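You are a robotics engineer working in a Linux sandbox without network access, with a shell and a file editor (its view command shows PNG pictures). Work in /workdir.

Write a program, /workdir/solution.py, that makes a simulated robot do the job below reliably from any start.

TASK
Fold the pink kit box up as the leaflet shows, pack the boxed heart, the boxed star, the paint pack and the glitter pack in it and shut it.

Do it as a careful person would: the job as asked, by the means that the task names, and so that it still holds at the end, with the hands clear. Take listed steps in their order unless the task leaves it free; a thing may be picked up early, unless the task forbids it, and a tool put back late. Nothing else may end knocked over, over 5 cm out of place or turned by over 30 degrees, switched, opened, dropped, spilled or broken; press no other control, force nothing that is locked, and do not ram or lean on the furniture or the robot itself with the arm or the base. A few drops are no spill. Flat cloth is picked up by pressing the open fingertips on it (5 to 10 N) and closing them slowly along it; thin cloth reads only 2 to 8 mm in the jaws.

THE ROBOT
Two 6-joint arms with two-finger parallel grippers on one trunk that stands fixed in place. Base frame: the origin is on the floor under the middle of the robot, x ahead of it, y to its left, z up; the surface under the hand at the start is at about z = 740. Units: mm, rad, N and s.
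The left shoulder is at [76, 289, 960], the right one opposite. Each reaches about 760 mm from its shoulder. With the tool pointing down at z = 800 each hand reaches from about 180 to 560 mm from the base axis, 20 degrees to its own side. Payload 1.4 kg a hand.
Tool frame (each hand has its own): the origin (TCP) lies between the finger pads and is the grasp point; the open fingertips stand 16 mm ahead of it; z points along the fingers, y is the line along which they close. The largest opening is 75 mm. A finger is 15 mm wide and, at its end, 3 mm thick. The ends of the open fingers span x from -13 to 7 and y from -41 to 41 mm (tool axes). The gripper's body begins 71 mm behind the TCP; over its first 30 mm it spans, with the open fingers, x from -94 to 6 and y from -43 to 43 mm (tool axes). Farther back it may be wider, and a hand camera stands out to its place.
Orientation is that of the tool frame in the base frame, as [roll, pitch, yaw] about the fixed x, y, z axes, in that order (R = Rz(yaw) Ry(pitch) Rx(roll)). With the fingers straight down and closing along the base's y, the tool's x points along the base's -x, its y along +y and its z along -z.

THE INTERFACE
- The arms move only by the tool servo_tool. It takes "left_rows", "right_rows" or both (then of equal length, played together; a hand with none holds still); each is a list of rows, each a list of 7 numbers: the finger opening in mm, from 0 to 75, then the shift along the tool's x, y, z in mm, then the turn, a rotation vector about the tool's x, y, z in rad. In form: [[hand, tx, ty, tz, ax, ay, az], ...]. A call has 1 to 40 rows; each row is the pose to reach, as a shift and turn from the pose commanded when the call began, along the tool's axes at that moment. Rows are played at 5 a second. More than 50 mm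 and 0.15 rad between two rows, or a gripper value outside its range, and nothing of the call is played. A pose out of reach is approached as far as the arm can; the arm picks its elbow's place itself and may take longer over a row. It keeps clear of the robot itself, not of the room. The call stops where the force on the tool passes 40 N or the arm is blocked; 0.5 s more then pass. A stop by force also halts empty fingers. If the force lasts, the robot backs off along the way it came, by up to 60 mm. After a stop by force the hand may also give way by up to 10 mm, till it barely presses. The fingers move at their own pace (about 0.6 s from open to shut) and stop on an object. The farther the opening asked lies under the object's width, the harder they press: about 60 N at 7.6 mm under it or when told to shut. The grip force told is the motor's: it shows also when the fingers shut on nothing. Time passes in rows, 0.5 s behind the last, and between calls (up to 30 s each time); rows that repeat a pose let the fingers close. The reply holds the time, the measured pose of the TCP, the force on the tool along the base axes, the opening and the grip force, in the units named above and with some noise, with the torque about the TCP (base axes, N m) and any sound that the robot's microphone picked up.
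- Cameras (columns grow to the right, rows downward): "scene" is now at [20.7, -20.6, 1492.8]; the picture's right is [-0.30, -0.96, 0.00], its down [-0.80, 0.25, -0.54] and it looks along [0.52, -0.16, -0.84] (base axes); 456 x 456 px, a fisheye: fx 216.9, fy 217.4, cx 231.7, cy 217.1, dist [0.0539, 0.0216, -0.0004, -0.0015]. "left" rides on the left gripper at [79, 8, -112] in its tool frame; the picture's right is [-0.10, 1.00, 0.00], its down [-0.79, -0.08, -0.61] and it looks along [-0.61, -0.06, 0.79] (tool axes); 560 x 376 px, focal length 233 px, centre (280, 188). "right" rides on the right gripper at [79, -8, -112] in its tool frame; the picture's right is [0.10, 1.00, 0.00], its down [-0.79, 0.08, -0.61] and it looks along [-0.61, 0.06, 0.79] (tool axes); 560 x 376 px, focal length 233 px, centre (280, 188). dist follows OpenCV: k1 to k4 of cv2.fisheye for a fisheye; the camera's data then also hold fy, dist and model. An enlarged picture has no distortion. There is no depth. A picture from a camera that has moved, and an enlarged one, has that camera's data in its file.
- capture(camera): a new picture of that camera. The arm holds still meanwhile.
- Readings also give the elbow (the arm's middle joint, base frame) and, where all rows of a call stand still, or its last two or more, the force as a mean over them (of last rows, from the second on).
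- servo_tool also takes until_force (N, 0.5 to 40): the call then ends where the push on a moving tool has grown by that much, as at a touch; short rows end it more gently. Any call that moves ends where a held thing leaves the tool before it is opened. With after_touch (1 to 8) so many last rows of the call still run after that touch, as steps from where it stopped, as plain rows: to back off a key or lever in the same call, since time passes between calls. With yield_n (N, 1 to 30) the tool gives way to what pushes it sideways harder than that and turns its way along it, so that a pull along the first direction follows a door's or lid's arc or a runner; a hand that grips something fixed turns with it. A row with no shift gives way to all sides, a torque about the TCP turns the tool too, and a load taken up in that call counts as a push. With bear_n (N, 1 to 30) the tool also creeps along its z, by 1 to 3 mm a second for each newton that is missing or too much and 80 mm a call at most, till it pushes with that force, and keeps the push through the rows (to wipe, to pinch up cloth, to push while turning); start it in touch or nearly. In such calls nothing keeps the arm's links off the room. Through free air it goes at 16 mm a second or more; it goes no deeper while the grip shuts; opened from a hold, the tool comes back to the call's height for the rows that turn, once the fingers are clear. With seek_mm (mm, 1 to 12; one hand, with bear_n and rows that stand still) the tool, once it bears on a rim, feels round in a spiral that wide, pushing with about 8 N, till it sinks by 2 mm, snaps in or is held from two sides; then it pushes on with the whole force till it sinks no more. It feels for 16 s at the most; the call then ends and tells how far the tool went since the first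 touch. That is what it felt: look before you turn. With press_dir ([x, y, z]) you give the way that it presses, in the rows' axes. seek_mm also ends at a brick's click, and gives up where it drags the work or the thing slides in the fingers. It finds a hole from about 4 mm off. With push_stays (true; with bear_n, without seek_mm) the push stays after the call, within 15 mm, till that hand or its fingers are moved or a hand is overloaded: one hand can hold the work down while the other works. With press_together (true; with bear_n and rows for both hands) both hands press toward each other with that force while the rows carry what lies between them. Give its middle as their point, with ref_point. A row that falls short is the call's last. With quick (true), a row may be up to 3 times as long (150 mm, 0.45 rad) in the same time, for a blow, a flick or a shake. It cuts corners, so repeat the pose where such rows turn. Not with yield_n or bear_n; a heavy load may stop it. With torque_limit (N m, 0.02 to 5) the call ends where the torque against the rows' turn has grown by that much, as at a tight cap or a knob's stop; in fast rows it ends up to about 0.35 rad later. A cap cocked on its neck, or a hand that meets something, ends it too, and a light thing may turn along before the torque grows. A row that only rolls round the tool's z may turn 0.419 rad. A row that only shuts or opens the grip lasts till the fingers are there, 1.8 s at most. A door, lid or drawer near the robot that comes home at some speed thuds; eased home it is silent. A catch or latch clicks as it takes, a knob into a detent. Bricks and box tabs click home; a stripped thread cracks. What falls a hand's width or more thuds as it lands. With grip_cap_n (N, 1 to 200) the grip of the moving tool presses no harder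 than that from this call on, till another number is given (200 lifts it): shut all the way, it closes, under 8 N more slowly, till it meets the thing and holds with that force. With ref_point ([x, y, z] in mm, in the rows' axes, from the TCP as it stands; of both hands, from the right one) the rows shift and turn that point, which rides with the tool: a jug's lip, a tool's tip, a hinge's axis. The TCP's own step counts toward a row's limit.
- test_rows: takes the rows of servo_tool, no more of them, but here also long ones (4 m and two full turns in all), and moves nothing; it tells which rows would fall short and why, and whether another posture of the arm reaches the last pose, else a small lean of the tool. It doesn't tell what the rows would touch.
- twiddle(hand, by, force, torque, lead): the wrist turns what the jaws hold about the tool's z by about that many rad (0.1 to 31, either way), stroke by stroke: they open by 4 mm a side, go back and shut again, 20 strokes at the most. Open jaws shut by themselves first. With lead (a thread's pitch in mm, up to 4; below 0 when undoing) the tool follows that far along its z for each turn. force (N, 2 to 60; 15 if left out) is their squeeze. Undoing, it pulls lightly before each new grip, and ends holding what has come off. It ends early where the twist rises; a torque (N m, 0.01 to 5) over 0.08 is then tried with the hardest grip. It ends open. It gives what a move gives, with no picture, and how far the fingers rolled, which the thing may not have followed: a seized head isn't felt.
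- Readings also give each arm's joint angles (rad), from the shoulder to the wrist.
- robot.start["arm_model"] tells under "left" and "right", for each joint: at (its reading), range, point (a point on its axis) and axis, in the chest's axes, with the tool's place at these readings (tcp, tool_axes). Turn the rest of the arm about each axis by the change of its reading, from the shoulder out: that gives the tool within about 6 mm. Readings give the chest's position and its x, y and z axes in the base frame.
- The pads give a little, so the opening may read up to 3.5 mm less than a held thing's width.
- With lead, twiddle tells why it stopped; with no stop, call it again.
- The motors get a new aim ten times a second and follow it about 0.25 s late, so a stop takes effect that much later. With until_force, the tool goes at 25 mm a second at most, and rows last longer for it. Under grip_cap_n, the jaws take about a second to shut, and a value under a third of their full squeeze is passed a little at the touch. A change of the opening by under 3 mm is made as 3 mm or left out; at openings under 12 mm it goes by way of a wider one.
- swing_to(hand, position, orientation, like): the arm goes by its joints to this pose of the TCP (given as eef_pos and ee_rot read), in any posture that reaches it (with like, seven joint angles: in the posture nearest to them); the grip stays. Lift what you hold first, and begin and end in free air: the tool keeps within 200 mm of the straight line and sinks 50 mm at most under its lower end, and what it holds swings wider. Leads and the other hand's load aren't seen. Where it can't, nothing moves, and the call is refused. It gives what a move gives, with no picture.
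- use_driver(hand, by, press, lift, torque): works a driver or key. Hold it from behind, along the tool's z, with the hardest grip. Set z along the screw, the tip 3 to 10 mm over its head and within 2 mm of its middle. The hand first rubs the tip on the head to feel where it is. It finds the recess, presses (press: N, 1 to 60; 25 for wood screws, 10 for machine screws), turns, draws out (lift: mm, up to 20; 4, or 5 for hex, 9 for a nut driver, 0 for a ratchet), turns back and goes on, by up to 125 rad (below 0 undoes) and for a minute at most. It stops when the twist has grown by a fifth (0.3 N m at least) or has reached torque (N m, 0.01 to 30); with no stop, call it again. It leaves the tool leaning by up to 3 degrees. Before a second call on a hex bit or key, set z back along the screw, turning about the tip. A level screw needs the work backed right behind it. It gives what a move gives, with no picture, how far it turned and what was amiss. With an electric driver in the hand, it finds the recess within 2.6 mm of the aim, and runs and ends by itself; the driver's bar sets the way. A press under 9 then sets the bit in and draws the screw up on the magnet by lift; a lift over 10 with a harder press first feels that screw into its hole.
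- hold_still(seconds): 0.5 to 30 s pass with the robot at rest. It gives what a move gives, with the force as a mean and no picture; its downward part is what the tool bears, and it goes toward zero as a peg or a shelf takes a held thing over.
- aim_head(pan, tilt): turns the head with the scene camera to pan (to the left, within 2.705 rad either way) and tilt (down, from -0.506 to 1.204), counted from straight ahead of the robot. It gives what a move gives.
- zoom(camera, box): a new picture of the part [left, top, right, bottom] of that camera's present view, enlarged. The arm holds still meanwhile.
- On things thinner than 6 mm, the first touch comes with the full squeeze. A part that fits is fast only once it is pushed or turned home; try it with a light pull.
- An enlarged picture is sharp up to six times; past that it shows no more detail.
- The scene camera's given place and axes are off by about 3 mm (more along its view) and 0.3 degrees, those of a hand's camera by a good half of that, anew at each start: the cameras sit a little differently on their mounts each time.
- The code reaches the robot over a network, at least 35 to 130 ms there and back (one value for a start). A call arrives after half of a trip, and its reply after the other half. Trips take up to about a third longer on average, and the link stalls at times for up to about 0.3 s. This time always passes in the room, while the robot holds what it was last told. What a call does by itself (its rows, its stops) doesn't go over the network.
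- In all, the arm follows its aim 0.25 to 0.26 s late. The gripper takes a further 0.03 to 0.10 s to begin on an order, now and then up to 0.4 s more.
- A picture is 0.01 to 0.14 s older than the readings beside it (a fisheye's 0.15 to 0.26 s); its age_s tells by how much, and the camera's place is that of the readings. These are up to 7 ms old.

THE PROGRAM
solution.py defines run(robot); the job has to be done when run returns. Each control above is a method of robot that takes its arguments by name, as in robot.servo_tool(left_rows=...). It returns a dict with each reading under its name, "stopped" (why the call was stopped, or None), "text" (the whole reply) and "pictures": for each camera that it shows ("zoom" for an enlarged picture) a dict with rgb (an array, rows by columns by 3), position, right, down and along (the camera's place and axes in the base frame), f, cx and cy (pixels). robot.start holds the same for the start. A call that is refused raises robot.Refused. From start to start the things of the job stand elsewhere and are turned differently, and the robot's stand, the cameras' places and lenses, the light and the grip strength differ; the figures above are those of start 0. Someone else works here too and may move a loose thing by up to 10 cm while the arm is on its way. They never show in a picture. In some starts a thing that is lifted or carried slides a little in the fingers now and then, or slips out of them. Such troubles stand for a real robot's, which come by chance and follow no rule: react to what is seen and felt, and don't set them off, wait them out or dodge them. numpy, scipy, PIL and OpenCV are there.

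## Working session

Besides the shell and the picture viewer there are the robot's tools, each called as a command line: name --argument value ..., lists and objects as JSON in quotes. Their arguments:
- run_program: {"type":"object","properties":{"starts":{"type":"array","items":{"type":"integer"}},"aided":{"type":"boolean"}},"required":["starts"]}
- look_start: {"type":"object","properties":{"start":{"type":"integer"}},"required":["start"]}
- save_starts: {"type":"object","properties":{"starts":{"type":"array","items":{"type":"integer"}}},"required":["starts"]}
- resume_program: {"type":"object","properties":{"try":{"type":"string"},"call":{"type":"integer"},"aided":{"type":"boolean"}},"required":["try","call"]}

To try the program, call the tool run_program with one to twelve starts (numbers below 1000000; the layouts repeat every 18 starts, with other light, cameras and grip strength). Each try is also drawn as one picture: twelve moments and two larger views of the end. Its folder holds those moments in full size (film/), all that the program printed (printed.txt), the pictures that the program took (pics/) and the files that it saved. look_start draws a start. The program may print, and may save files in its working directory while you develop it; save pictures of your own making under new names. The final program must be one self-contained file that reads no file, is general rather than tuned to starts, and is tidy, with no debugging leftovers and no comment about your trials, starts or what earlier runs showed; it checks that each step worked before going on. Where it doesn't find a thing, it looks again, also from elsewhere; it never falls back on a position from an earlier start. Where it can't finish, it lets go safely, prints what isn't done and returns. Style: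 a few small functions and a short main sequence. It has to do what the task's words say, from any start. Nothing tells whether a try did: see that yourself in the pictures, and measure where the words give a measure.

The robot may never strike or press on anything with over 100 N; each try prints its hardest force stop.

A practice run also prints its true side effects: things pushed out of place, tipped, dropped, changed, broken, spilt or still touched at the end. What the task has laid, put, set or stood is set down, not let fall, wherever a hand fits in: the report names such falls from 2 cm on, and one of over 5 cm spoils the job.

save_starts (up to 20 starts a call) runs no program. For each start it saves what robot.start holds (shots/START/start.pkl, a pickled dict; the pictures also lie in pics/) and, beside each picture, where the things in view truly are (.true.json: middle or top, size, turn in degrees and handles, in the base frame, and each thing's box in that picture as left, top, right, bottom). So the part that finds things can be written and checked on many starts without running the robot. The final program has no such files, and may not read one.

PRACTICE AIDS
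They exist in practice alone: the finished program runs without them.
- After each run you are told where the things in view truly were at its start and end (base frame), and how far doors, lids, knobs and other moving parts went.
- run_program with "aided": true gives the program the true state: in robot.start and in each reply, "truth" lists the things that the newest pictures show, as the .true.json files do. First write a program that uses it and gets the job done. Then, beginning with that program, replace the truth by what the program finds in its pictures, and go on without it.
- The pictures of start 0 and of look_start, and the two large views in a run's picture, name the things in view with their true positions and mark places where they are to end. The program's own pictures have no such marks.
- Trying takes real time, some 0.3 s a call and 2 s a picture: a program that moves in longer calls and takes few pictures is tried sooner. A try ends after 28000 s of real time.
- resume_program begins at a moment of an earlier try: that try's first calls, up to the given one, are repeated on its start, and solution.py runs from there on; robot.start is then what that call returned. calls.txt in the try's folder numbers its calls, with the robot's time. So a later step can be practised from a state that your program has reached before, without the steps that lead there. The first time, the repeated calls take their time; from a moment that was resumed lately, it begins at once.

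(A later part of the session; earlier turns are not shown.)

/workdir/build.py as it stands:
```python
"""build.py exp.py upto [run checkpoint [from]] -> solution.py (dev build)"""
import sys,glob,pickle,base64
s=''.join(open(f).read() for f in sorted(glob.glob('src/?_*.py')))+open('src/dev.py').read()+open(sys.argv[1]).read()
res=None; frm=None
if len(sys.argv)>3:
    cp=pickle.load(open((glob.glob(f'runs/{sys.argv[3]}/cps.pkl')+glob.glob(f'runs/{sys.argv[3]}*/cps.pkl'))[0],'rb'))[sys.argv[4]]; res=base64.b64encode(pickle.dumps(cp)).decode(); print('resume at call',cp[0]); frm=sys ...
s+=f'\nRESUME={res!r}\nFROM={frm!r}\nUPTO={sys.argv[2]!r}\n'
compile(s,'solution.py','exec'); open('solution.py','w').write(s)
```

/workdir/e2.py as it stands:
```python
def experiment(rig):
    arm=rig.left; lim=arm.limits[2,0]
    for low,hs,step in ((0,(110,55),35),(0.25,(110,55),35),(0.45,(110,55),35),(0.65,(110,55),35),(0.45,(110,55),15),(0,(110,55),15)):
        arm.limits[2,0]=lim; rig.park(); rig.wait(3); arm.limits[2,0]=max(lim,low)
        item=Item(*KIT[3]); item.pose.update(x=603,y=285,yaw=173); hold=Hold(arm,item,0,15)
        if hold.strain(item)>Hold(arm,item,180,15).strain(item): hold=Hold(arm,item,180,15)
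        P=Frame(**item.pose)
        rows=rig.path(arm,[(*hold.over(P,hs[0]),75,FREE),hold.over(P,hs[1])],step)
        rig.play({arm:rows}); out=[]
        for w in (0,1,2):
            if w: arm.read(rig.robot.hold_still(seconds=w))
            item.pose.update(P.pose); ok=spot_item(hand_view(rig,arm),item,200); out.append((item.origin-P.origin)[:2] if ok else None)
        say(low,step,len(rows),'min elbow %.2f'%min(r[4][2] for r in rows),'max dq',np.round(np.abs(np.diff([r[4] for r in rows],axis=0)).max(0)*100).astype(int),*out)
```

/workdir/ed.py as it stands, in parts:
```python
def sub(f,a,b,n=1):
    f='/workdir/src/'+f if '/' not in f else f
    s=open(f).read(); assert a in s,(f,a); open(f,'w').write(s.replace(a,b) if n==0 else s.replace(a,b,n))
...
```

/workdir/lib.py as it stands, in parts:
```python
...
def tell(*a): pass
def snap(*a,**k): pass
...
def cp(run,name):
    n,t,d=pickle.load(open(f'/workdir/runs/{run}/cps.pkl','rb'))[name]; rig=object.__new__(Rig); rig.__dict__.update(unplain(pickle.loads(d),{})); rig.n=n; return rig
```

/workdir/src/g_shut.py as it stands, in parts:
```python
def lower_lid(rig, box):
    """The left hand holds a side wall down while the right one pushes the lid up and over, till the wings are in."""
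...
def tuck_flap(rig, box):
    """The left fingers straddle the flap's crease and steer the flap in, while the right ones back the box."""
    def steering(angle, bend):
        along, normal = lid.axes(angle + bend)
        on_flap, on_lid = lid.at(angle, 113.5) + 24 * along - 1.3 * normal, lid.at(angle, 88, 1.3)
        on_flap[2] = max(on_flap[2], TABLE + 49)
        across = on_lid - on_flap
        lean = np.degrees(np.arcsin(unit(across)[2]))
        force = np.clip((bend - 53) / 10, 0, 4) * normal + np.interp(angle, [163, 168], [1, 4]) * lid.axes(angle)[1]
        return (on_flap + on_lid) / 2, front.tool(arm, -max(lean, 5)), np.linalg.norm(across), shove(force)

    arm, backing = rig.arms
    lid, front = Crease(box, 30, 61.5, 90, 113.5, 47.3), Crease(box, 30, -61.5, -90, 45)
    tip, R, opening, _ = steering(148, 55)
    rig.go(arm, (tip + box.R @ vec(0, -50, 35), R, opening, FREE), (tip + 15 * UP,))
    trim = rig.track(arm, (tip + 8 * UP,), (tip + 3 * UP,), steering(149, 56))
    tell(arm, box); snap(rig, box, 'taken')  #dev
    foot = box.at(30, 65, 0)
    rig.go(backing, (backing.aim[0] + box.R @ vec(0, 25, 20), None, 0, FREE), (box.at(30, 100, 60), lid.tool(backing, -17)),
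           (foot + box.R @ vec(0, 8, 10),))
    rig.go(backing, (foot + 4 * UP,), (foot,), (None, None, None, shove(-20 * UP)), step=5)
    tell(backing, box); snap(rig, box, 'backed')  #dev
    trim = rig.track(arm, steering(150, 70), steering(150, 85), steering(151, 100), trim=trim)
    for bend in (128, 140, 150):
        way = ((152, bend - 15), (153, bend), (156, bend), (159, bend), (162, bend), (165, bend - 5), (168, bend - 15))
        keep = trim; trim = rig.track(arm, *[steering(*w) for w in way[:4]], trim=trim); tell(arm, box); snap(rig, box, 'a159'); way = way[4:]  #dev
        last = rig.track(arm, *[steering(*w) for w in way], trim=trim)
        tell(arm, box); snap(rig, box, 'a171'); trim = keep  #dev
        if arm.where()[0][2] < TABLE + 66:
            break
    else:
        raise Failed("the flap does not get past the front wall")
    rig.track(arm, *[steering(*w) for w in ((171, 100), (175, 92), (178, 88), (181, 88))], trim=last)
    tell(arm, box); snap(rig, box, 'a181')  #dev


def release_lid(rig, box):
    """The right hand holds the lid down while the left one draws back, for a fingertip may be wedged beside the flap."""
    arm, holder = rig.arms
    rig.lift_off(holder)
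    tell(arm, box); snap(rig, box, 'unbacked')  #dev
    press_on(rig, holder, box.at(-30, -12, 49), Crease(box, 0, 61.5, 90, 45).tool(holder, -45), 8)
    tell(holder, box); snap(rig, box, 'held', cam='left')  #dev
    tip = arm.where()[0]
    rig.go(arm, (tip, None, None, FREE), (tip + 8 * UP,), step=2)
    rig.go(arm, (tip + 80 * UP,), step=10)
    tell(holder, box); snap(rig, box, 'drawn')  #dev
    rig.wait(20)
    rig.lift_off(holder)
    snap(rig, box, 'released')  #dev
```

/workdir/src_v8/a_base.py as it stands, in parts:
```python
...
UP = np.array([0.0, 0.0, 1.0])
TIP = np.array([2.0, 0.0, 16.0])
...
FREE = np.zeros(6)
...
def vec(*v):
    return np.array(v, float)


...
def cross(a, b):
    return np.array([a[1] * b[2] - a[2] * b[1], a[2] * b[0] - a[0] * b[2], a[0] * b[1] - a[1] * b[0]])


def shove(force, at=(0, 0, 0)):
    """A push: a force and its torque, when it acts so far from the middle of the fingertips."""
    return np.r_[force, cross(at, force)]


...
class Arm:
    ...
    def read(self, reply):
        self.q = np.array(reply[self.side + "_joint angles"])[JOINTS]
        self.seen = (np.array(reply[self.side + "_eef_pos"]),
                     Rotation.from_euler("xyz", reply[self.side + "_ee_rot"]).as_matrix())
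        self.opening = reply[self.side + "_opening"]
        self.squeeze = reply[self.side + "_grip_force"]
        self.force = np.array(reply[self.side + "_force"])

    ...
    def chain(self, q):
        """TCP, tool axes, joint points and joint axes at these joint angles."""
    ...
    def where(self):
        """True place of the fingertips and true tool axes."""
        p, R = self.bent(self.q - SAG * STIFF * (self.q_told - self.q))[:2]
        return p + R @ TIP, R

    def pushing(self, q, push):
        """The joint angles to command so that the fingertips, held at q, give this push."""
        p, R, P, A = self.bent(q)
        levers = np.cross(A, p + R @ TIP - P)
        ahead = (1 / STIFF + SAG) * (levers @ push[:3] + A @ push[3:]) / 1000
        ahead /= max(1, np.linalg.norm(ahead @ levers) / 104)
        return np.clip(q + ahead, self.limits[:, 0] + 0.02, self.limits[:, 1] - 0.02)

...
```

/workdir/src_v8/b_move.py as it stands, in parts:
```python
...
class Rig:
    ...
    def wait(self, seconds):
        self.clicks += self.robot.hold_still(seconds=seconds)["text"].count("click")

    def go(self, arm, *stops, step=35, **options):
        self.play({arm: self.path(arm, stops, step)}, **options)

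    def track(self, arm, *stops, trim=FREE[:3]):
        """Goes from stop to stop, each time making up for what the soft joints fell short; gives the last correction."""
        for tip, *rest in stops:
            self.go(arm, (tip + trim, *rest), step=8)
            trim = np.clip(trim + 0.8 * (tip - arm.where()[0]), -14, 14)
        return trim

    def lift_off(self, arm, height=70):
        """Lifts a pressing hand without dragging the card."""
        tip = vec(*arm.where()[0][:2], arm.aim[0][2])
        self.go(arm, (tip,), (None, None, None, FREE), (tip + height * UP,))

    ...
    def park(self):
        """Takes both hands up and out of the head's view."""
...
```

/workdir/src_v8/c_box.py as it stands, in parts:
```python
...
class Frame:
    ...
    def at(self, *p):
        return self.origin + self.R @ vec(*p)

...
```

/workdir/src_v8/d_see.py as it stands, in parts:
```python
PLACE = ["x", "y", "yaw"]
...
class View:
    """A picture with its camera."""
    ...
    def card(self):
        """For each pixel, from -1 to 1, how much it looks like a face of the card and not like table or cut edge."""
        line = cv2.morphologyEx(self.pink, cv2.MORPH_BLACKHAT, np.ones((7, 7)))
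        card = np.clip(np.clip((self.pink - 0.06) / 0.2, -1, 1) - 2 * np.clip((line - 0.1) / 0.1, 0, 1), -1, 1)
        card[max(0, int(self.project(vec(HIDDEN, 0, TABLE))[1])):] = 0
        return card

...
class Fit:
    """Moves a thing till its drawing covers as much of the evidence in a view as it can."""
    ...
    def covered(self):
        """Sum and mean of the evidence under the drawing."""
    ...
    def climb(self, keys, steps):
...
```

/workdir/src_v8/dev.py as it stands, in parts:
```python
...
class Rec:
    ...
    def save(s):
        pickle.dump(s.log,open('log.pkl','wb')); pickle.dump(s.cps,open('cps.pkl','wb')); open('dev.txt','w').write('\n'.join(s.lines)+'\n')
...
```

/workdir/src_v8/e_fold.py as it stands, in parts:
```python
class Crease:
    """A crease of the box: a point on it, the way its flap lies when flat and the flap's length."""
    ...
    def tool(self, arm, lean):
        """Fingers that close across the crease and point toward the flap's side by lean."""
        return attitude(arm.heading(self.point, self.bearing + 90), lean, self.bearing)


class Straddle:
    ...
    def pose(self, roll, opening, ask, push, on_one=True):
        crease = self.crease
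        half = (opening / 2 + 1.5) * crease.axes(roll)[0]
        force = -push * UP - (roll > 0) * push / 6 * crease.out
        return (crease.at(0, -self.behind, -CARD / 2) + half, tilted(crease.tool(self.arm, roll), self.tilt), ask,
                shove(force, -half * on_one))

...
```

```bash
cd /workdir; for s in 1019 1008; do sed -n '/cp packed/,$p' runs/060_start$s/dev.txt | cut -c1-190 | sed 's/LS[=~][0-9]* RS[=~][0-9]* LF[=~][0-9]* RF[=~][0-9]* //'; done
```

```text
[461] == cp packed t=2689
[465]    press l aim [-85.9 -37.9  46. ] is [-91.3 -36.9  53.3] F [-0.7  0.6 18.6] o 0.0
[467]     r aim [-50.  145.9 106.3] is [-48.4 144.3 106.3] F [-0.9  1.4 -0.6] o 0.0
[468] a54: box [385   2 742] -179 t0 | LB=86 RB~86 FW=89 WT=89 IW=90 BW=46 LID=11 LW=97 RW~96 FL=49
[469]     r aim [-50.   24.6 117.2] is [-48.3  22.3 119.6] F [0.6 2.2 0.5] o 0.0
[470] a120: box [384   2 742] -179 t0 | LB=90 RB~86 FW=89 WT=89 IW=90 BW=91 LID=28 LW=97 RW~96 FL=49
[471]     r aim [-50.   -2.   87.4] is [-48.3  -5.2  89.6] F [1.4 0.8 1.1] o 0.0
[472] a150: box [384   2 741] -179 t0 | LB=90 RB~86 FW=89 WT=89 IW=90 BW=90 LID=56 LW=97 RW~96 FL=49
[473]     r aim [-50.   -2.   87.4] is [-47.6  -4.5  88.6] F [0.5 0.1 1.4] o 0.0
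[474] free: box [384   2 741] -179 t0 | LB=90 RB~86 FW=89 WT=89 IW=90 BW=90 LID=57 LW=97 RW~96 FL=49
[478]     l aim [ 29.  -35.2  89.6] is [ 29.7 -38.6  93.5] F [-0.  -0.5  1.8] o 45.0
[479] taken: box [384   2 741] -179 t0 | LB=90 RB~86 FW=89 WT=89 IW=90 BW~90 LID=62 LW=97 RW=96 FL=55
[481]     r aim [30. 65.  0.] is [27.2 65.7  2.6] F [-0.3  0.4 23.6] o 0.0
[482] backed: box [384   2 741] -179 t0 | LB~90 RB=90 FW=89 WT=89 IW=90 BW=90 LID=62 LW~97 RW=96 FL=55
[489]     l aim [ 25.2 -26.   67.4] is [ 28.3 -25.2  74.1] F [ 1.1 -3.7  3.8] o 23.9
[490] a159: box [386  -1 741] 180 t0 | LB~90 RB=89 FW=89 WT=89 IW=90 BW=88 LID=71 LW~97 RW=96 FL=120
[493]     l aim [ 30.4 -41.4  51.2] is [ 27.  -32.3  57. ] F [ 0.1 -0.3  1.3] o 26.6
[494] a171: box [386  -1 741] 180 t0 | LB~90 RB=90 FW=89 WT=89 IW=90 BW=89 LID=81 LW~97 RW=96 FL=106
[498]     l aim [ 39.4 -54.2  43.1] is [ 27.5 -32.3  49.6] F [ 0.6 -3.2  3.9] o 26.5
[499] a181: box [385   0 741] 180 t0 | LB~90 RB=89 FW=89 WT=89 IW=90 BW=87 LID=92 LW~97 RW=95 FL=87
[500]     l aim [ 39.4 -54.2  43.1] is [ 27.7 -32.8  49.4] F [-0.4 -1.9  5.3] o 26.2
[501] unbacked: box [385   0 741] 180 t0 | LB~90 RB=89 FW=89 WT=89 IW=90 BW=87 LID=92 LW~97 RW=95 FL=87
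[505]    press r aim [-28.9 -10.7  49. ] is [-28.4 -10.2  43.9] F [2.5 0.3 8. ] o 0.0
[505]     r aim [-28.9 -10.7  49. ] is [-28.4 -10.2  43.9] F [2.5 0.3 8. ] o 0.0
[506] held: box [385   0 741] 180 t0 | LB~90 RB~89 FW=89 WT=89 IW=90 BW=87 LID=96 LW=96 RW~95 FL=84
[509]     r aim [-28.9 -10.7  49. ] is [-28.1  -9.6  43.4] F [-0.4  0.7  7.7] o 0.0
[510] drawn: box [385   0 741] 180 t0 | LB=90 RB~89 FW=89 WT=89 IW=90 BW=87 LID=96 LW=96 RW~95 FL=84
[513] released: box [385   0 741] 180 t0 | LB~89 RB~89 FW=89 WT=89 IW=90 BW=87 LID=96 LW=96 RW~95 FL=84
[515] look [385.8   0.2 180.2] q0.90 err [0.8 0.2 0.2] BW 83/87 LID 112/?
[515] == cp shut t=2954
[515] DONE
[515] t=2954
[506] == cp packed t=2922
[510]    press l aim [-84.6 -36.3  46. ] is [-90.1 -37.1  51.7] F [-2.3 -0.5 19.4] o 0.0
[512]     r aim [-50.  145.9 106.3] is [-47.1 144.9 106.9] F [ 0.5  0.6 -1. ] o 0.0
[513] a54: box [365  -1 742] 174 t0 | LB=86 RB~86 FW=89 WT=90 IW=89 BW=45 LID=11 LW=98 RW~97 FL=49
[514]     r aim [-50.   24.6 117.2] is [-46.6  25.6 117.4] F [1.5 2.1 1.7] o 0.0
[515] a120: box [365  -1 742] 174 t0 | LB=90 RB~86 FW=89 WT=90 IW=89 BW=91 LID=26 LW=98 RW~97 FL=49
[516]     r aim [-50.   -2.   87.4] is [-46.8  -3.3  89.2] F [1.6 1.8 1.6] o 0.0
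[517] a150: box [365   0 741] 174 t0 | LB=90 RB~86 FW=89 WT=90 IW=89 BW=90 LID=57 LW=98 RW~97 FL=49
[518]     r aim [-50.   -2.   87.4] is [-47.1  -3.2  88.9] F [2.1 0.6 1.5] o 0.0
[519] free: box [365   0 741] 174 t0 | LB=90 RB~86 FW=89 WT=90 IW=89 BW=90 LID=57 LW=98 RW~97 FL=49
[523]     l aim [ 32.2 -36.1  89.9] is [ 30.6 -39.2  92.4] F [-0.4  0.3  0.9] o 45.2
[524] taken: box [365  -1 741] 174 t0 | LB=90 RB~86 FW=89 WT=90 IW=89 BW~90 LID=62 LW=98 RW=97 FL=55
[526]     r aim [30. 65.  0.] is [27.7 64.6  6.1] F [ 0.6  2.8 26.7] o 0.0
[527] backed: box [365  -1 741] 174 t0 | LB=90 RB=90 FW=89 WT=90 IW=89 BW=90 LID=62 LW~98 RW=97 FL=55
[534]     l aim [ 21.3 -25.5  68.2] is [ 31.1 -29.3  71.9] F [-0.2 -5.3  3.1] o 24.2
[535] a159: box [366  -5 741] 173 t0 | LB~90 RB=89 FW=89 WT=90 IW=89 BW=87 LID=76 LW~98 RW=97 FL=108
[538]     l aim [ 19.3 -32.4  58.4] is [ 29.7 -30.6  58. ] F [ 1.6 -2.4  2. ] o 28.5
[539] a171: box [366  -5 741] 173 t0 | LB~90 RB=89 FW=89 WT=90 IW=89 BW=87 LID=82 LW~98 RW=97 FL=101
[543]     l aim [ 26.3 -54.6  47.6] is [ 24.3 -31.8  51.4] F [-2.6  1.   2.5] o 28.1
[544] a181: box [367  -5 741] 173 t0 | LB~90 RB=89 FW=89 WT=90 IW=89 BW=87 LID=91 LW~98 RW=97 FL=88
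[545]     l aim [ 26.3 -54.6  47.6] is [ 24.2 -32.6  51.2] F [ 1.  -0.4  4.1] o 28.1
[546] unbacked: box [368  -4 741] 173 t0 | LB~90 RB=89 FW=89 WT=90 IW=89 BW=87 LID=92 LW~98 RW=97 FL=88
[550]    press r aim [-31.1 -12.4  49. ] is [-32.1 -10.8  47.2] F [0.4 0.  8.5] o 0.0
[550]     r aim [-31.1 -12.4  49. ] is [-32.1 -10.8  47.2] F [0.4 0.  8.5] o 0.0
[551] held: box [368  -4 741] 173 t0 | LB=90 RB~89 FW=89 WT=90 IW=89 BW~87 LID=96 LW=97 RW~97 FL=84
[554]     r aim [-31.1 -12.4  49. ] is [-31.9 -11.   47.5] F [-0.1  0.4  8.7] o 0.0
[555] drawn: box [368  -4 741] 173 t0 | LB=90 RB~89 FW=89 WT=90 IW=89 BW=87 LID=96 LW=97 RW~97 FL=84
[558] released: box [368  -5 741] 173 t0 | LB=89 RB~89 FW=89 WT=90 IW=89 BW~87 LID=96 LW=97 RW~97 FL=84
[560] look [366.8  -3.5 173.3] q0.93 err [-1.2  1.5  0.3] BW 83/87 LID 111/96
[560] == cp shut t=3213
[560] DONE
[560] t=3213
```

```bash
cd /workdir && python3 - <<'EOF'
s=open('src/g_shut.py').read()
i=s.index("\n\ndef release_lid")
s=s[:i]+'''    rig.wait(20)


def release_lid(rig, box):
    """The right hand keeps the lid down while the left one draws back, for a fingertip may be wedged beside the flap."""
    arm, guard = rig.arms
    rig.lift_off(guard)
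    tell(arm, box); snap(rig, box, 'unbacked')  #dev
    rig.go(guard, (box.at(-30, -12, 100), Crease(box, 0, 61.5, 90, 45).tool(guard, -45)))
    rig.track(guard, *[(box.at(-30, -12, height),) for height in (70, 58, 50)])
    tell(guard, box); snap(rig, box, 'held', cam='left')  #dev
    tip = arm.where()[0]
    rig.go(arm, (tip, None, None, FREE), (tip + 8 * UP,), step=2)
    tell(arm, box); tell(guard, box); snap(rig, box, 'up8')  #dev
    for h in (16, 24, 40): rig.go(arm, (tip + h * UP,), step=10); tell(arm, box); tell(guard, box); snap(rig, box, 'up%d' % h)  #dev
    rig.go(arm, (tip + 80 * UP,), step=10)
    tell(guard, box); snap(rig, box, 'drawn')  #dev
    rig.lift_off(guard)
    snap(rig, box, 'released')  #dev
'''
s=s.replace("for bend in (128, 140, 150):","for bend in (122, 136, 150):")
open('src/g_shut.py','w').write(s)
EOF
cat > t41.py <<'EOF'
from lib import *
from PIL import Image
rig=cp('060_start1019','packed'); box=rig.box
j=json.load(open('runs/059_start1019/pics/460_zoom.json')); print(j)
j['rgb']=np.array(Image.open('runs/059_start1019/pics/460_zoom.png').convert('RGB'))
EOF
python3 t41.py; sed -n '/^def press_on/,/^def pin/p' src/*.py
```

```text
{'position': [17.2, -0.0, 1486.3], 'right': [-0.0005, -1.0, 0.0], 'down': [-0.8903, 0.0004, -0.4554], 'along': [0.4554, -0.0002, -0.8903], 'f': 725.8, 'cx': 185.6, 'cy': 221.9, 'age_s': 0.191}
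def press_on(rig, arm, point, R, force, opening=0):
    """Sets the fingertips down on a point and presses there."""
    rig.go(arm, (point + 60 * UP, R, opening, FREE), (point + 20 * UP,))
    point = point + rig.track(arm, (point + 12 * UP,), (point + 6 * UP,)) * vec(1, 1, 0)
    rig.go(arm, (point + 3 * UP,), (point,), (None, None, None, shove(-force * UP)), step=8)
    tell(arm, rig.box, 'press')  #dev


def pin(rig, arm, point, force):
```

```bash
cd /workdir && cat > t41.py <<'EOF'
from lib import *
from PIL import Image
rig=cp('060_start1019','packed'); box=rig.box
j=json.load(open('runs/059_start1019/pics/460_zoom.json'))
j['rgb']=np.array(Image.open('runs/059_start1019/pics/460_zoom.png').convert('RGB'))
v=View(j); fit=Fit(box,v,v.card()); fit.climb(PLACE,(8,4,2,1,.5,.25)); print(box.origin,box.yaw,fit.covered()[1])
open('e2.py','w').write(f'''
def experiment(rig):
    box=rig.box; box.pose.update(x={box.pose['x']},y={box.pose['y']},yaw={box.yaw}); S=rig.robot.start
    for arm in rig.arms:
        arm.read(S); F=-arm.force; T=-1000*np.array(S[arm.side+'_ft_torque'])-cross(arm.seen[1]@TIP,F)
        arm.push=np.r_[F,T]; arm.q_told=arm.pushing(arm.q,arm.push); arm.told=arm.chain(arm.q_told)[:2]; arm.aim=arm.where(); arm.grip=26.5 if arm.sign>0 else 0
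        tell(arm,box,'start')
    snap(rig,box,'start',300,cam='left')
    release_lid(rig,box)
    rig.park(); snap(rig,box,'parked'); rig.wait(30); snap(rig,box,'30 s later')
''')
EOF
python3 t41.py && python3 build.py e2.py shut 060_start1019 packed
```

```text
[382.   -0.2 740. ] 179.80000000000004 0.6690921555161321
resume at call 461
```

resume_program --try "059_start1019" --call 436 --aided true

```text
start 1019: the program ran to its end; ended at 1155 s after 26 calls; force stops 0; side effects: none; picture: runs/061_start1019/film.png
truly, at the start (base frame, mm): pink kit box middle [408.0, -2.0, 741.0], turned -127.0 degrees; boxed heart middle [246.0, 257.0, 748.0], turned -73.0 degrees; pink kit box inside top [409.0, -3.0, 743.0], turned -127.0 degrees; boxed star middle [471.0, 282.0, 748.0], turned 9.0 degrees; paint pack middle [491.0, -351.0, 748.0], turned -104.0 degrees; glitter pack middle [348.0, -369.0, 748.0], turned 136.0 degrees; pink kit box right back ear middle [409.0, -139.0, 741.0], turned to 0.0 degrees (shut 90.0, open 0.0); pink kit box right lid wing middle [481.0, -180.0, 741.0], turned to 0.0 degrees (shut 90.0, open 0.0); pink kit box right side middle [342.0, -89.0, 741.0], turned to 0.0 degrees (shut 90.0, open 0.0); pink kit box back wall middle [475.0, -52.0, 741.0], turned to -0.0 degrees (shut 90.0, open 0.0); pink kit box lid middle [538.0, -100.0, 741.0], turned to -0.0 degrees (shut 90.0, open 0.0); pink kit box right front ear middle [273.0, -36.0, 741.0], turned to -0.0 degrees (shut 90.0, open 0.0); pink kit box lid flap middle [598.0, -145.0, 741.0], turned to 0.0 degrees (shut 90.0, open 0.0); pink kit box front wall middle [341.0, 49.0, 741.0], turned to -0.0 degrees (shut 90.0, open 0.0); pink kit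 box wall top middle [320.0, 65.0, 741.0], turned to -0.0 degrees (shut 90.0, open 0.0); pink kit box left lid wing middle [600.0, -23.0, 741.0], turned to 0.0 degrees (shut 90.0, open 0.0)
truly, at the end (base frame, mm): pink kit box middle [351.0, 19.0, 741.0], turned -171.0 degrees; pink kit box inside top [352.0, 17.0, 743.0], turned -171.0 degrees; pink kit box wall top middle [342.0, 77.0, 787.0], turned to 88.5 degrees (shut 90.0, open 0.0); pink kit box lid flap middle [344.0, 68.0, 779.0], turned to 90.3 degrees (shut 90.0, open 0.0); pink kit box front wall middle [342.0, 80.0, 764.0], turned to 89.3 degrees (shut 90.0, open 0.0); pink kit box right front ear middle [285.0, 68.0, 764.0], turned to 89.6 degrees (shut 90.0, open 0.0); pink kit box inner wall middle [343.0, 73.0, 765.0], turned to 90.6 degrees (shut 90.0, open 0.0); pink kit box right back ear middle [300.0, -48.0, 764.0], turned to 89.3 degrees (shut 90.0, open 0.0); pink kit box back wall middle [361.0, -43.0, 764.0], turned to 86.7 degrees (shut 90.0, open 0.0); pink kit box lid middle [352.0, 11.0, 792.0], turned to 87.8 degrees (shut 90.0, open 0.0); end wall middle [288.0, -680.0, 762.0], turned -87.0 degrees; pink kit box right lid wing middle [271.0, 3.0, 776.0], turned to 91.5 degrees (shut 90.0, open 0.0); end wall middle [358.0, -680.0, 762.0], turned -93.0 degrees; pink kit box right side middle [266.0, 6.0, 764.0], turned to 90.0 degrees (shut 90.0, open 0.0); pink kit box left lid wing middle [431.0, 28.0, 776.0], turned to 95.4 degrees (shut 90.0, open 0.0); pink kit box left side middle [437.0, 32.0, 764.0], turned to 89.3 degrees (shut 90.0, open 0.0)
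truly, parts that move: pink kit box right back ear turns from 90 (shut) to 0 (open) degrees: 0 at the start, -9.9 to 144.8 on the way, 89.3 at the end; pink kit box right lid wing turns from 90 (shut) to 0 (open) degrees: 0 at the start, 0 to 157 on the way, 91.5 at the end; pink kit box right side turns from 90 (shut) to 0 (open) degrees: 0 at the start, 0 to 139.2 on the way, 90 at the end; pink kit box back wall turns from 90 (shut) to 0 (open) degrees: -0 at the start, -2.7 to 90.6 on the way, 86.7 at the end; pink kit box lid turns from 90 (shut) to 0 (open) degrees: -0 at the start, -0.2 to 93.6 on the way, 87.8 at the end; pink kit box right front ear turns from 90 (shut) to 0 (open) degrees: -0 at the start, -9.9 to 144.4 on the way, 89.6 at the end; pink kit box lid flap turns from 90 (shut) to 0 (open) degrees: 0 at the start, 0 to 129.8 on the way, 90.3 at the end; pink kit box front wall turns from 90 (shut) to 0 (open) degrees: -0 at the start, -1.6 to 90.7 on the way, 89.3 at the end
```

```bash
cd /workdir; cat runs/061_start1019/dev.txt | cut -c1-190; python3 - <<'EOF'
import pickle
from PIL import Image,ImageDraw
L=pickle.load(open('runs/061_start1019/log.pkl','rb'))
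fs=[(r['n'],k,p['rgb']) for n,_,r in L[1:] for k,p in r.get('pictures',{}).items()]
W=Image.new('RGB',(1600,960))
for i,(n,k,f) in enumerate(fs[:15]):
    im=Image.fromarray(f); im=im.resize((320,320*im.height//im.width),Image.LANCZOS); ImageDraw.Draw(im).text((3,3),f'{n} {k}',fill='yellow'); W.paste(im,(i%5*320,i//5*320))
W.save('v/s.png')
EOF
```

```text
[461]    start l aim [ 29.7 -31.6  47.6] is [ 29.7 -31.6  47.6] F [ 0.5 -1.9  1.4] o 27.9
[461]    start r aim [26.6 63.6  5.2] is [26.6 63.6  5.2] F [ 0.1  0.7 24.5] o 0.0
[462] start: box [380  -1 742] -179 t0 | LS~89 RS=90 LF~90 RF=90 LB~85 RB=89 FW=89 WT=88 IW=91 BW=87 LID=93 LW~97 RW=92 FL=96
[464]     l aim [ 29.7 -31.6  47.6] is [ 30.6 -33.6  47.3] F [-0.8 -1.   4.3] o 28.1
[465] unbacked: box [380   1 741] -180 t0 | LS~89 RS=90 LF~90 RF=90 LB~85 RB=89 FW=89 WT=88 IW=91 BW=87 LID=94 LW~97 RW=92 FL=96
[469]     r aim [-20.   -6.1  36. ] is [-32.5 -14.5  58.9] F [-2.2 -0.2 -0.3] o 0.0
[470] held: box [381   5 741] -178 t0 | LS=89 RS~90 LF~90 RF=90 LB=89 RB~89 FW=89 WT=88 IW=91 BW~87 LID=94 LW=95 RW=92 FL=94
[472]     l aim [ 30.8 -37.2  54.3] is [ 37.  -39.5  46.6] F [-1.  -0.5 -0.7] o 28.2
[472]     r aim [-20.   -6.1  36. ] is [-32.5 -14.5  58.7] F [-0.1  0.4  0.1] o 0.0
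[473] up8: box [373   7 742] 180 t0 | LS=89 RS~90 LF~90 RF=90 LB=89 RB~89 FW=89 WT=88 IW=91 BW~87 LID=94 LW=95 RW=92 FL=94
[474]     l aim [ 30.8 -37.2  62.3] is [ 43.3 -44.6  49.8] F [-2.   0.3 -1.6] o 28.2
[474]     r aim [-20.   -6.1  36. ] is [-32.5 -14.5  58.7] F [1.  0.1 0.2] o 0.0
[475] up16: box [366  12 744] 180 t2 | LS=89 RS~90 LF~90 RF=90 LB=89 RB~89 FW=89 WT=88 IW=91 BW~87 LID=94 LW=95 RW=92 FL=94
[476]     l aim [ 30.8 -37.2  70.3] is [ 46.2 -46.5  57.5] F [ 0.6 -0.4 -1.5] o 28.2
[476]     r aim [-20.   -6.1  36. ] is [-32.5 -14.5  58.7] F [-1.  -0.2  0.6] o 0.0
[477] up24: box [363  16 749] 180 t5 | LS=89 RS~90 LF~90 RF=90 LB=89 RB~89 FW=89 WT=88 IW=91 BW~87 LID=93 LW=95 RW=92 FL=96
[478]     l aim [ 30.8 -37.2  86.3] is [ 48.1 -47.8  69.1] F [ 1.1 -1.1 -4.9] o 28.3
[478]     r aim [-20.   -6.1  36. ] is [-30.3 -16.4  61.7] F [-0.4  1.6  2.6] o 0.0
[479] up40: box [361  22 756] 180 t10 | LS=89 RS~90 LF=90 RF=90 LB=89 RB~89 FW=89 WT=88 IW=91 BW~87 LID=93 LW=95 RW~92 FL=100
[480]     r aim [-20.   -6.1  36. ] is [-33.4 -22.4  75.5] F [0.5 0.5 4.8] o 0.0
[481] drawn: box [351  26 783] -174 t23 | LS=89 RS~90 LF~90 RF=90 LB=89 RB~89 FW=89 WT=88 IW=91 BW~87 LID=91 LW=95 RW=92 FL=94
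[483] released: box [351  19 741] -171 t0 | LS=89 RS~90 LF=90 RF=90 LB=89 RB~89 FW=89 WT=88 IW=91 BW~87 LID=88 LW=95 RW~92 FL=90
[485] parked: box [351  19 741] -171 t0 | LS~89 RS~90 LF=90 RF=90 LB~89 RB=89 FW=89 WT=88 IW=91 BW=87 LID=88 LW~95 RW~92 FL=90
[487] 30 s later: box [351  19 741] -171 t0 | LS~89 RS~90 LF=90 RF=90 LB~89 RB=89 FW=89 WT=88 IW=91 BW=87 LID=88 LW~95 RW~92 FL=90
[487] DONE
[487] t=114
```

View /workdir/v/s.png

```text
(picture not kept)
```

```bash
cd /workdir && cp src_v8/g_shut.py src_v8/h_main.py src/ && python3 - <<'EOF'
from ed import *
sub('g_shut.py','''    arm, backing = rig.arms
''','''    def closing(angle):
        return lid.at(angle, 88, 1.3) + 16 * front.out, front.tool(arm, 0), 30, shove(-3 * UP)

    arm, backing = rig.arms
''')
sub('g_shut.py','''    rig.track(arm, *[steering(*w) for w in ((171, 100), (175, 92), (178, 88), (181, 88))], trim=last)
''','''    last = rig.track(arm, closing(170), trim=last); tell(arm, box); snap(rig, box, 'upright', cam='left')  #dev
    rig.track(arm, *map(closing, (170, 174, 178, 181)), trim=last)
''')
sub('g_shut.py','for bend in (128, 140, 150):','for bend in BENDS:')
sub('g_shut.py','''    """The left fingers straddle the flap's crease and steer the flap in, while the right ones back the box."""
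''','''    """The left fingers straddle the flap's crease and steer its tip in, while the right ones back the box.
    Then the left hand turns upright and pushes on the lid alone, or its fingertip would be wedged in with the flap."""
''')
EOF
cat > e3.py <<'EOF'
BENDS=(122,136,150)
def experiment(rig):
    box=rig.box; rig.left.errors[6:9]+=OFF
    lower_lid(rig,box); tuck_flap(rig,box); snap(rig,box,'lifted'); rig.park(); snap(rig,box,'parked'); rig.wait(20); snap(rig,box,'later')
OFF=vec(0,0,0)
EOF
cat > show.py <<'EOF'
import sys,re,pickle,glob
from PIL import Image,ImageDraw
d=glob.glob(f'runs/{sys.argv[1]}*')[0]
T=open(d+'/dev.txt').read(); T=T[T.index('taken')-100:] if 'taken' in T else T
print(re.sub(r'(LS|RS|LF|RF|LB|RB|FW|WT|IW|LW|RW)[=~]\d+ ?','',T))
L=pickle.load(open(d+'/log.pkl','rb'))
fs=[(r['n'],k,p['rgb']) for n,_,r in L[1:] for k,p in r.get('pictures',{}).items()][-10:]
W=Image.new('RGB',(1600,640))
for i,(n,k,f) in enumerate(fs):
    im=Image.fromarray(f); im=im.resize((320,320*im.height//im.width),Image.LANCZOS); ImageDraw.Draw(im).text((3,3),f'{n} {k}',fill='yellow'); W.paste(im,(i%5*320,i//5*320))
W.save('v/s.png')
EOF
python3 build.py e3.py shut 052_start15 packed; head -3 runs/057_start15/calls.txt
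```

```text
resume at call 491
1 2.3 s servo_tool
2 3.1 s swing_to
3 3.8 s swing_to
```

resume_program --try "052_start15" --call 491 --aided true

```text
start 15: the program ran to its end; ended at 1260 s after 50 calls; force stops 0; side effects: none; picture: runs/062_start15/film.png
truly, at the start (base frame, mm): pink kit box middle [451.0, 178.0, 741.0], turned -69.0 degrees; boxed heart middle [317.0, 328.0, 748.0], turned 168.0 degrees; pink kit box inside top [453.0, 179.0, 743.0], turned -69.0 degrees; boxed star middle [529.0, 428.0, 748.0], turned 49.0 degrees; paint pack middle [322.0, -116.0, 748.0], turned -161.0 degrees; glitter pack middle [491.0, -28.0, 748.0], turned 86.0 degrees; pink kit box left front ear middle [331.0, 248.0, 741.0], turned to -0.0 degrees (shut 90.0, open 0.0); pink kit box right front ear middle [410.0, 45.0, 741.0], turned to -0.0 degrees (shut 90.0, open 0.0); pink kit box inner wall middle [325.0, 129.0, 741.0], turned to 0.0 degrees (shut 90.0, open 0.0); pink kit box left side middle [412.0, 280.0, 741.0], turned to 0.0 degrees (shut 90.0, open 0.0); pink kit box wall top middle [349.0, 138.0, 741.0], turned to -0.0 degrees (shut 90.0, open 0.0); pink kit box front wall middle [373.0, 147.0, 741.0], turned to -0.0 degrees (shut 90.0, open 0.0); pink kit box left back ear middle [490.0, 310.0, 741.0], turned to 0.0 degrees (shut 90.0, open 0.0); pink kit box right side middle [491.0, 76.0, 741.0], turned to 0.0 degrees (shut 90.0, open 0.0); pink kit box back wall middle [530.0, 209.0, 741.0], turned to -0.0 degrees (shut 90.0, open 0.0); pink kit box left lid wing middle [570.0, 330.0, 741.0], turned to 0.0 degrees (shut 90.0, open 0.0)
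truly, at the end (base frame, mm): pink kit box middle [366.0, 17.0, 741.0], turned 172.0 degrees; pink kit box inside top [366.0, 15.0, 743.0], turned 172.0 degrees; end wall middle [338.0, -530.0, 762.0], turned -87.0 degrees; end wall middle [408.0, -530.0, 762.0], turned -93.0 degrees; long wall middle [488.0, -515.0, 762.0], turned -92.0 degrees; pink kit box right front ear middle [317.0, 83.0, 764.0], turned to 89.6 degrees (shut 90.0, open 0.0); pink kit box wall top middle [374.0, 75.0, 787.0], turned to 87.5 degrees (shut 90.0, open 0.0); pink kit box front wall middle [375.0, 78.0, 764.0], turned to 89.3 degrees (shut 90.0, open 0.0); pink kit box inner wall middle [374.0, 71.0, 765.0], turned to 91.6 degrees (shut 90.0, open 0.0); pink kit box lid flap middle [373.0, 67.0, 767.0], turned to 85.9 degrees (shut 90.0, open 0.0); pink kit box back wall middle [358.0, -45.0, 764.0], turned to 87.3 degrees (shut 90.0, open 0.0); pink kit box right back ear middle [298.0, -33.0, 764.0], turned to 89.4 degrees (shut 90.0, open 0.0); long wall middle [558.0, -515.0, 762.0], turned -88.0 degrees; pink kit box right side middle [281.0, 29.0, 764.0], turned to 89.7 degrees (shut 90.0, open 0.0); pink kit box right lid wing middle [287.0, 23.0, 769.0], turned to 97.3 degrees (shut 90.0, open 0.0); pink kit box lid middle [365.0, 10.0, 786.0], turned to 93.6 degrees (shut 90.0, open 0.0)
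truly, parts that move: pink kit box left front ear turns from 90 (shut) to 0 (open) degrees: -0 at the start, -11.8 to 144.1 on the way, 89.6 at the end; pink kit box right front ear turns from 90 (shut) to 0 (open) degrees: -0 at the start, -0.2 to 144.3 on the way, 89.6 at the end; pink kit box inner wall turns from 90 (shut) to 0 (open) degrees: 0 at the start, 0 to 108.1 on the way, 91.6 at the end; pink kit box left side turns from 90 (shut) to 0 (open) degrees: 0 at the start, 0 to 140.1 on the way, 89 at the end; pink kit box wall top turns from 90 (shut) to 0 (open) degrees: -0 at the start, -0.3 to 93.5 on the way, 87.5 at the end; pink kit box front wall turns from 90 (shut) to 0 (open) degrees: -0 at the start, -4.3 to 90.7 on the way, 89.3 at the end; pink kit box left back ear turns from 90 (shut) to 0 (open) degrees: 0 at the start, -11.8 to 144.7 on the way, 89.3 at the end; pink kit box right side turns from 90 (shut) to 0 (open) degrees: 0 at the start, 0 to 134.2 on the way, 89.7 at the end
```

```bash
cd /workdir && python3 show.py 062
```

```text
98 FL=50
[508]     l aim [ 33.  -36.6  88.6] is [ 29.3 -38.6  93.8] F [-1.1  0.4  1.8] o 45.4
[509] taken: box [369   5 741] 173 t0 | BW~90 LID=60 FL=58
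[511]     r aim [30. 65.  0.] is [28.2 65.1  4.4] F [-0.1  1.3 25.5] o 0.0
[512] backed: box [369   5 741] 173 t0 | BW=90 LID=60 FL=58
[519]     l aim [ 27.3 -32.1  65.9] is [ 26.7 -31.1  74.4] F [-0.3 -3.9  3. ] o 25.9
[520] a159: box [369  -2 741] 172 t0 | BW=88 LID=74 FL=90
[523]     l aim [ 35.6 -41.1  44.9] is [ 28.1 -29.2  59.2] F [-0.3 -0.6  7.2] o 29.9
[524] a171: box [369  -2 741] 172 t0 | BW=86 LID=82 FL=97
[525]     l aim [ 37.1 -51.4  49.9] is [ 33.3 -44.9  50.2] F [-1.2  0.2  1. ] o 30.2
[526] upright: box [367  15 741] 173 t0 | BW=87 LID=93 FL=87
[531]     l aim [ 26.6 -39.7  52.4] is [ 30.5 -43.6  49.7] F [0.4 0.1 0.9] o 30.2
[532] a181: box [366  17 741] 172 t0 | BW=87 LID=93 FL=86
[537] lifted: box [366  17 741] 172 t0 | BW=87 LID=94 FL=86
[539] parked: box [366  17 741] 172 t0 | BW=87 LID~94 FL=86
[541] later: box [366  17 741] 172 t0 | BW=87 LID~94 FL=86
[541] DONE
[541] t=205
```

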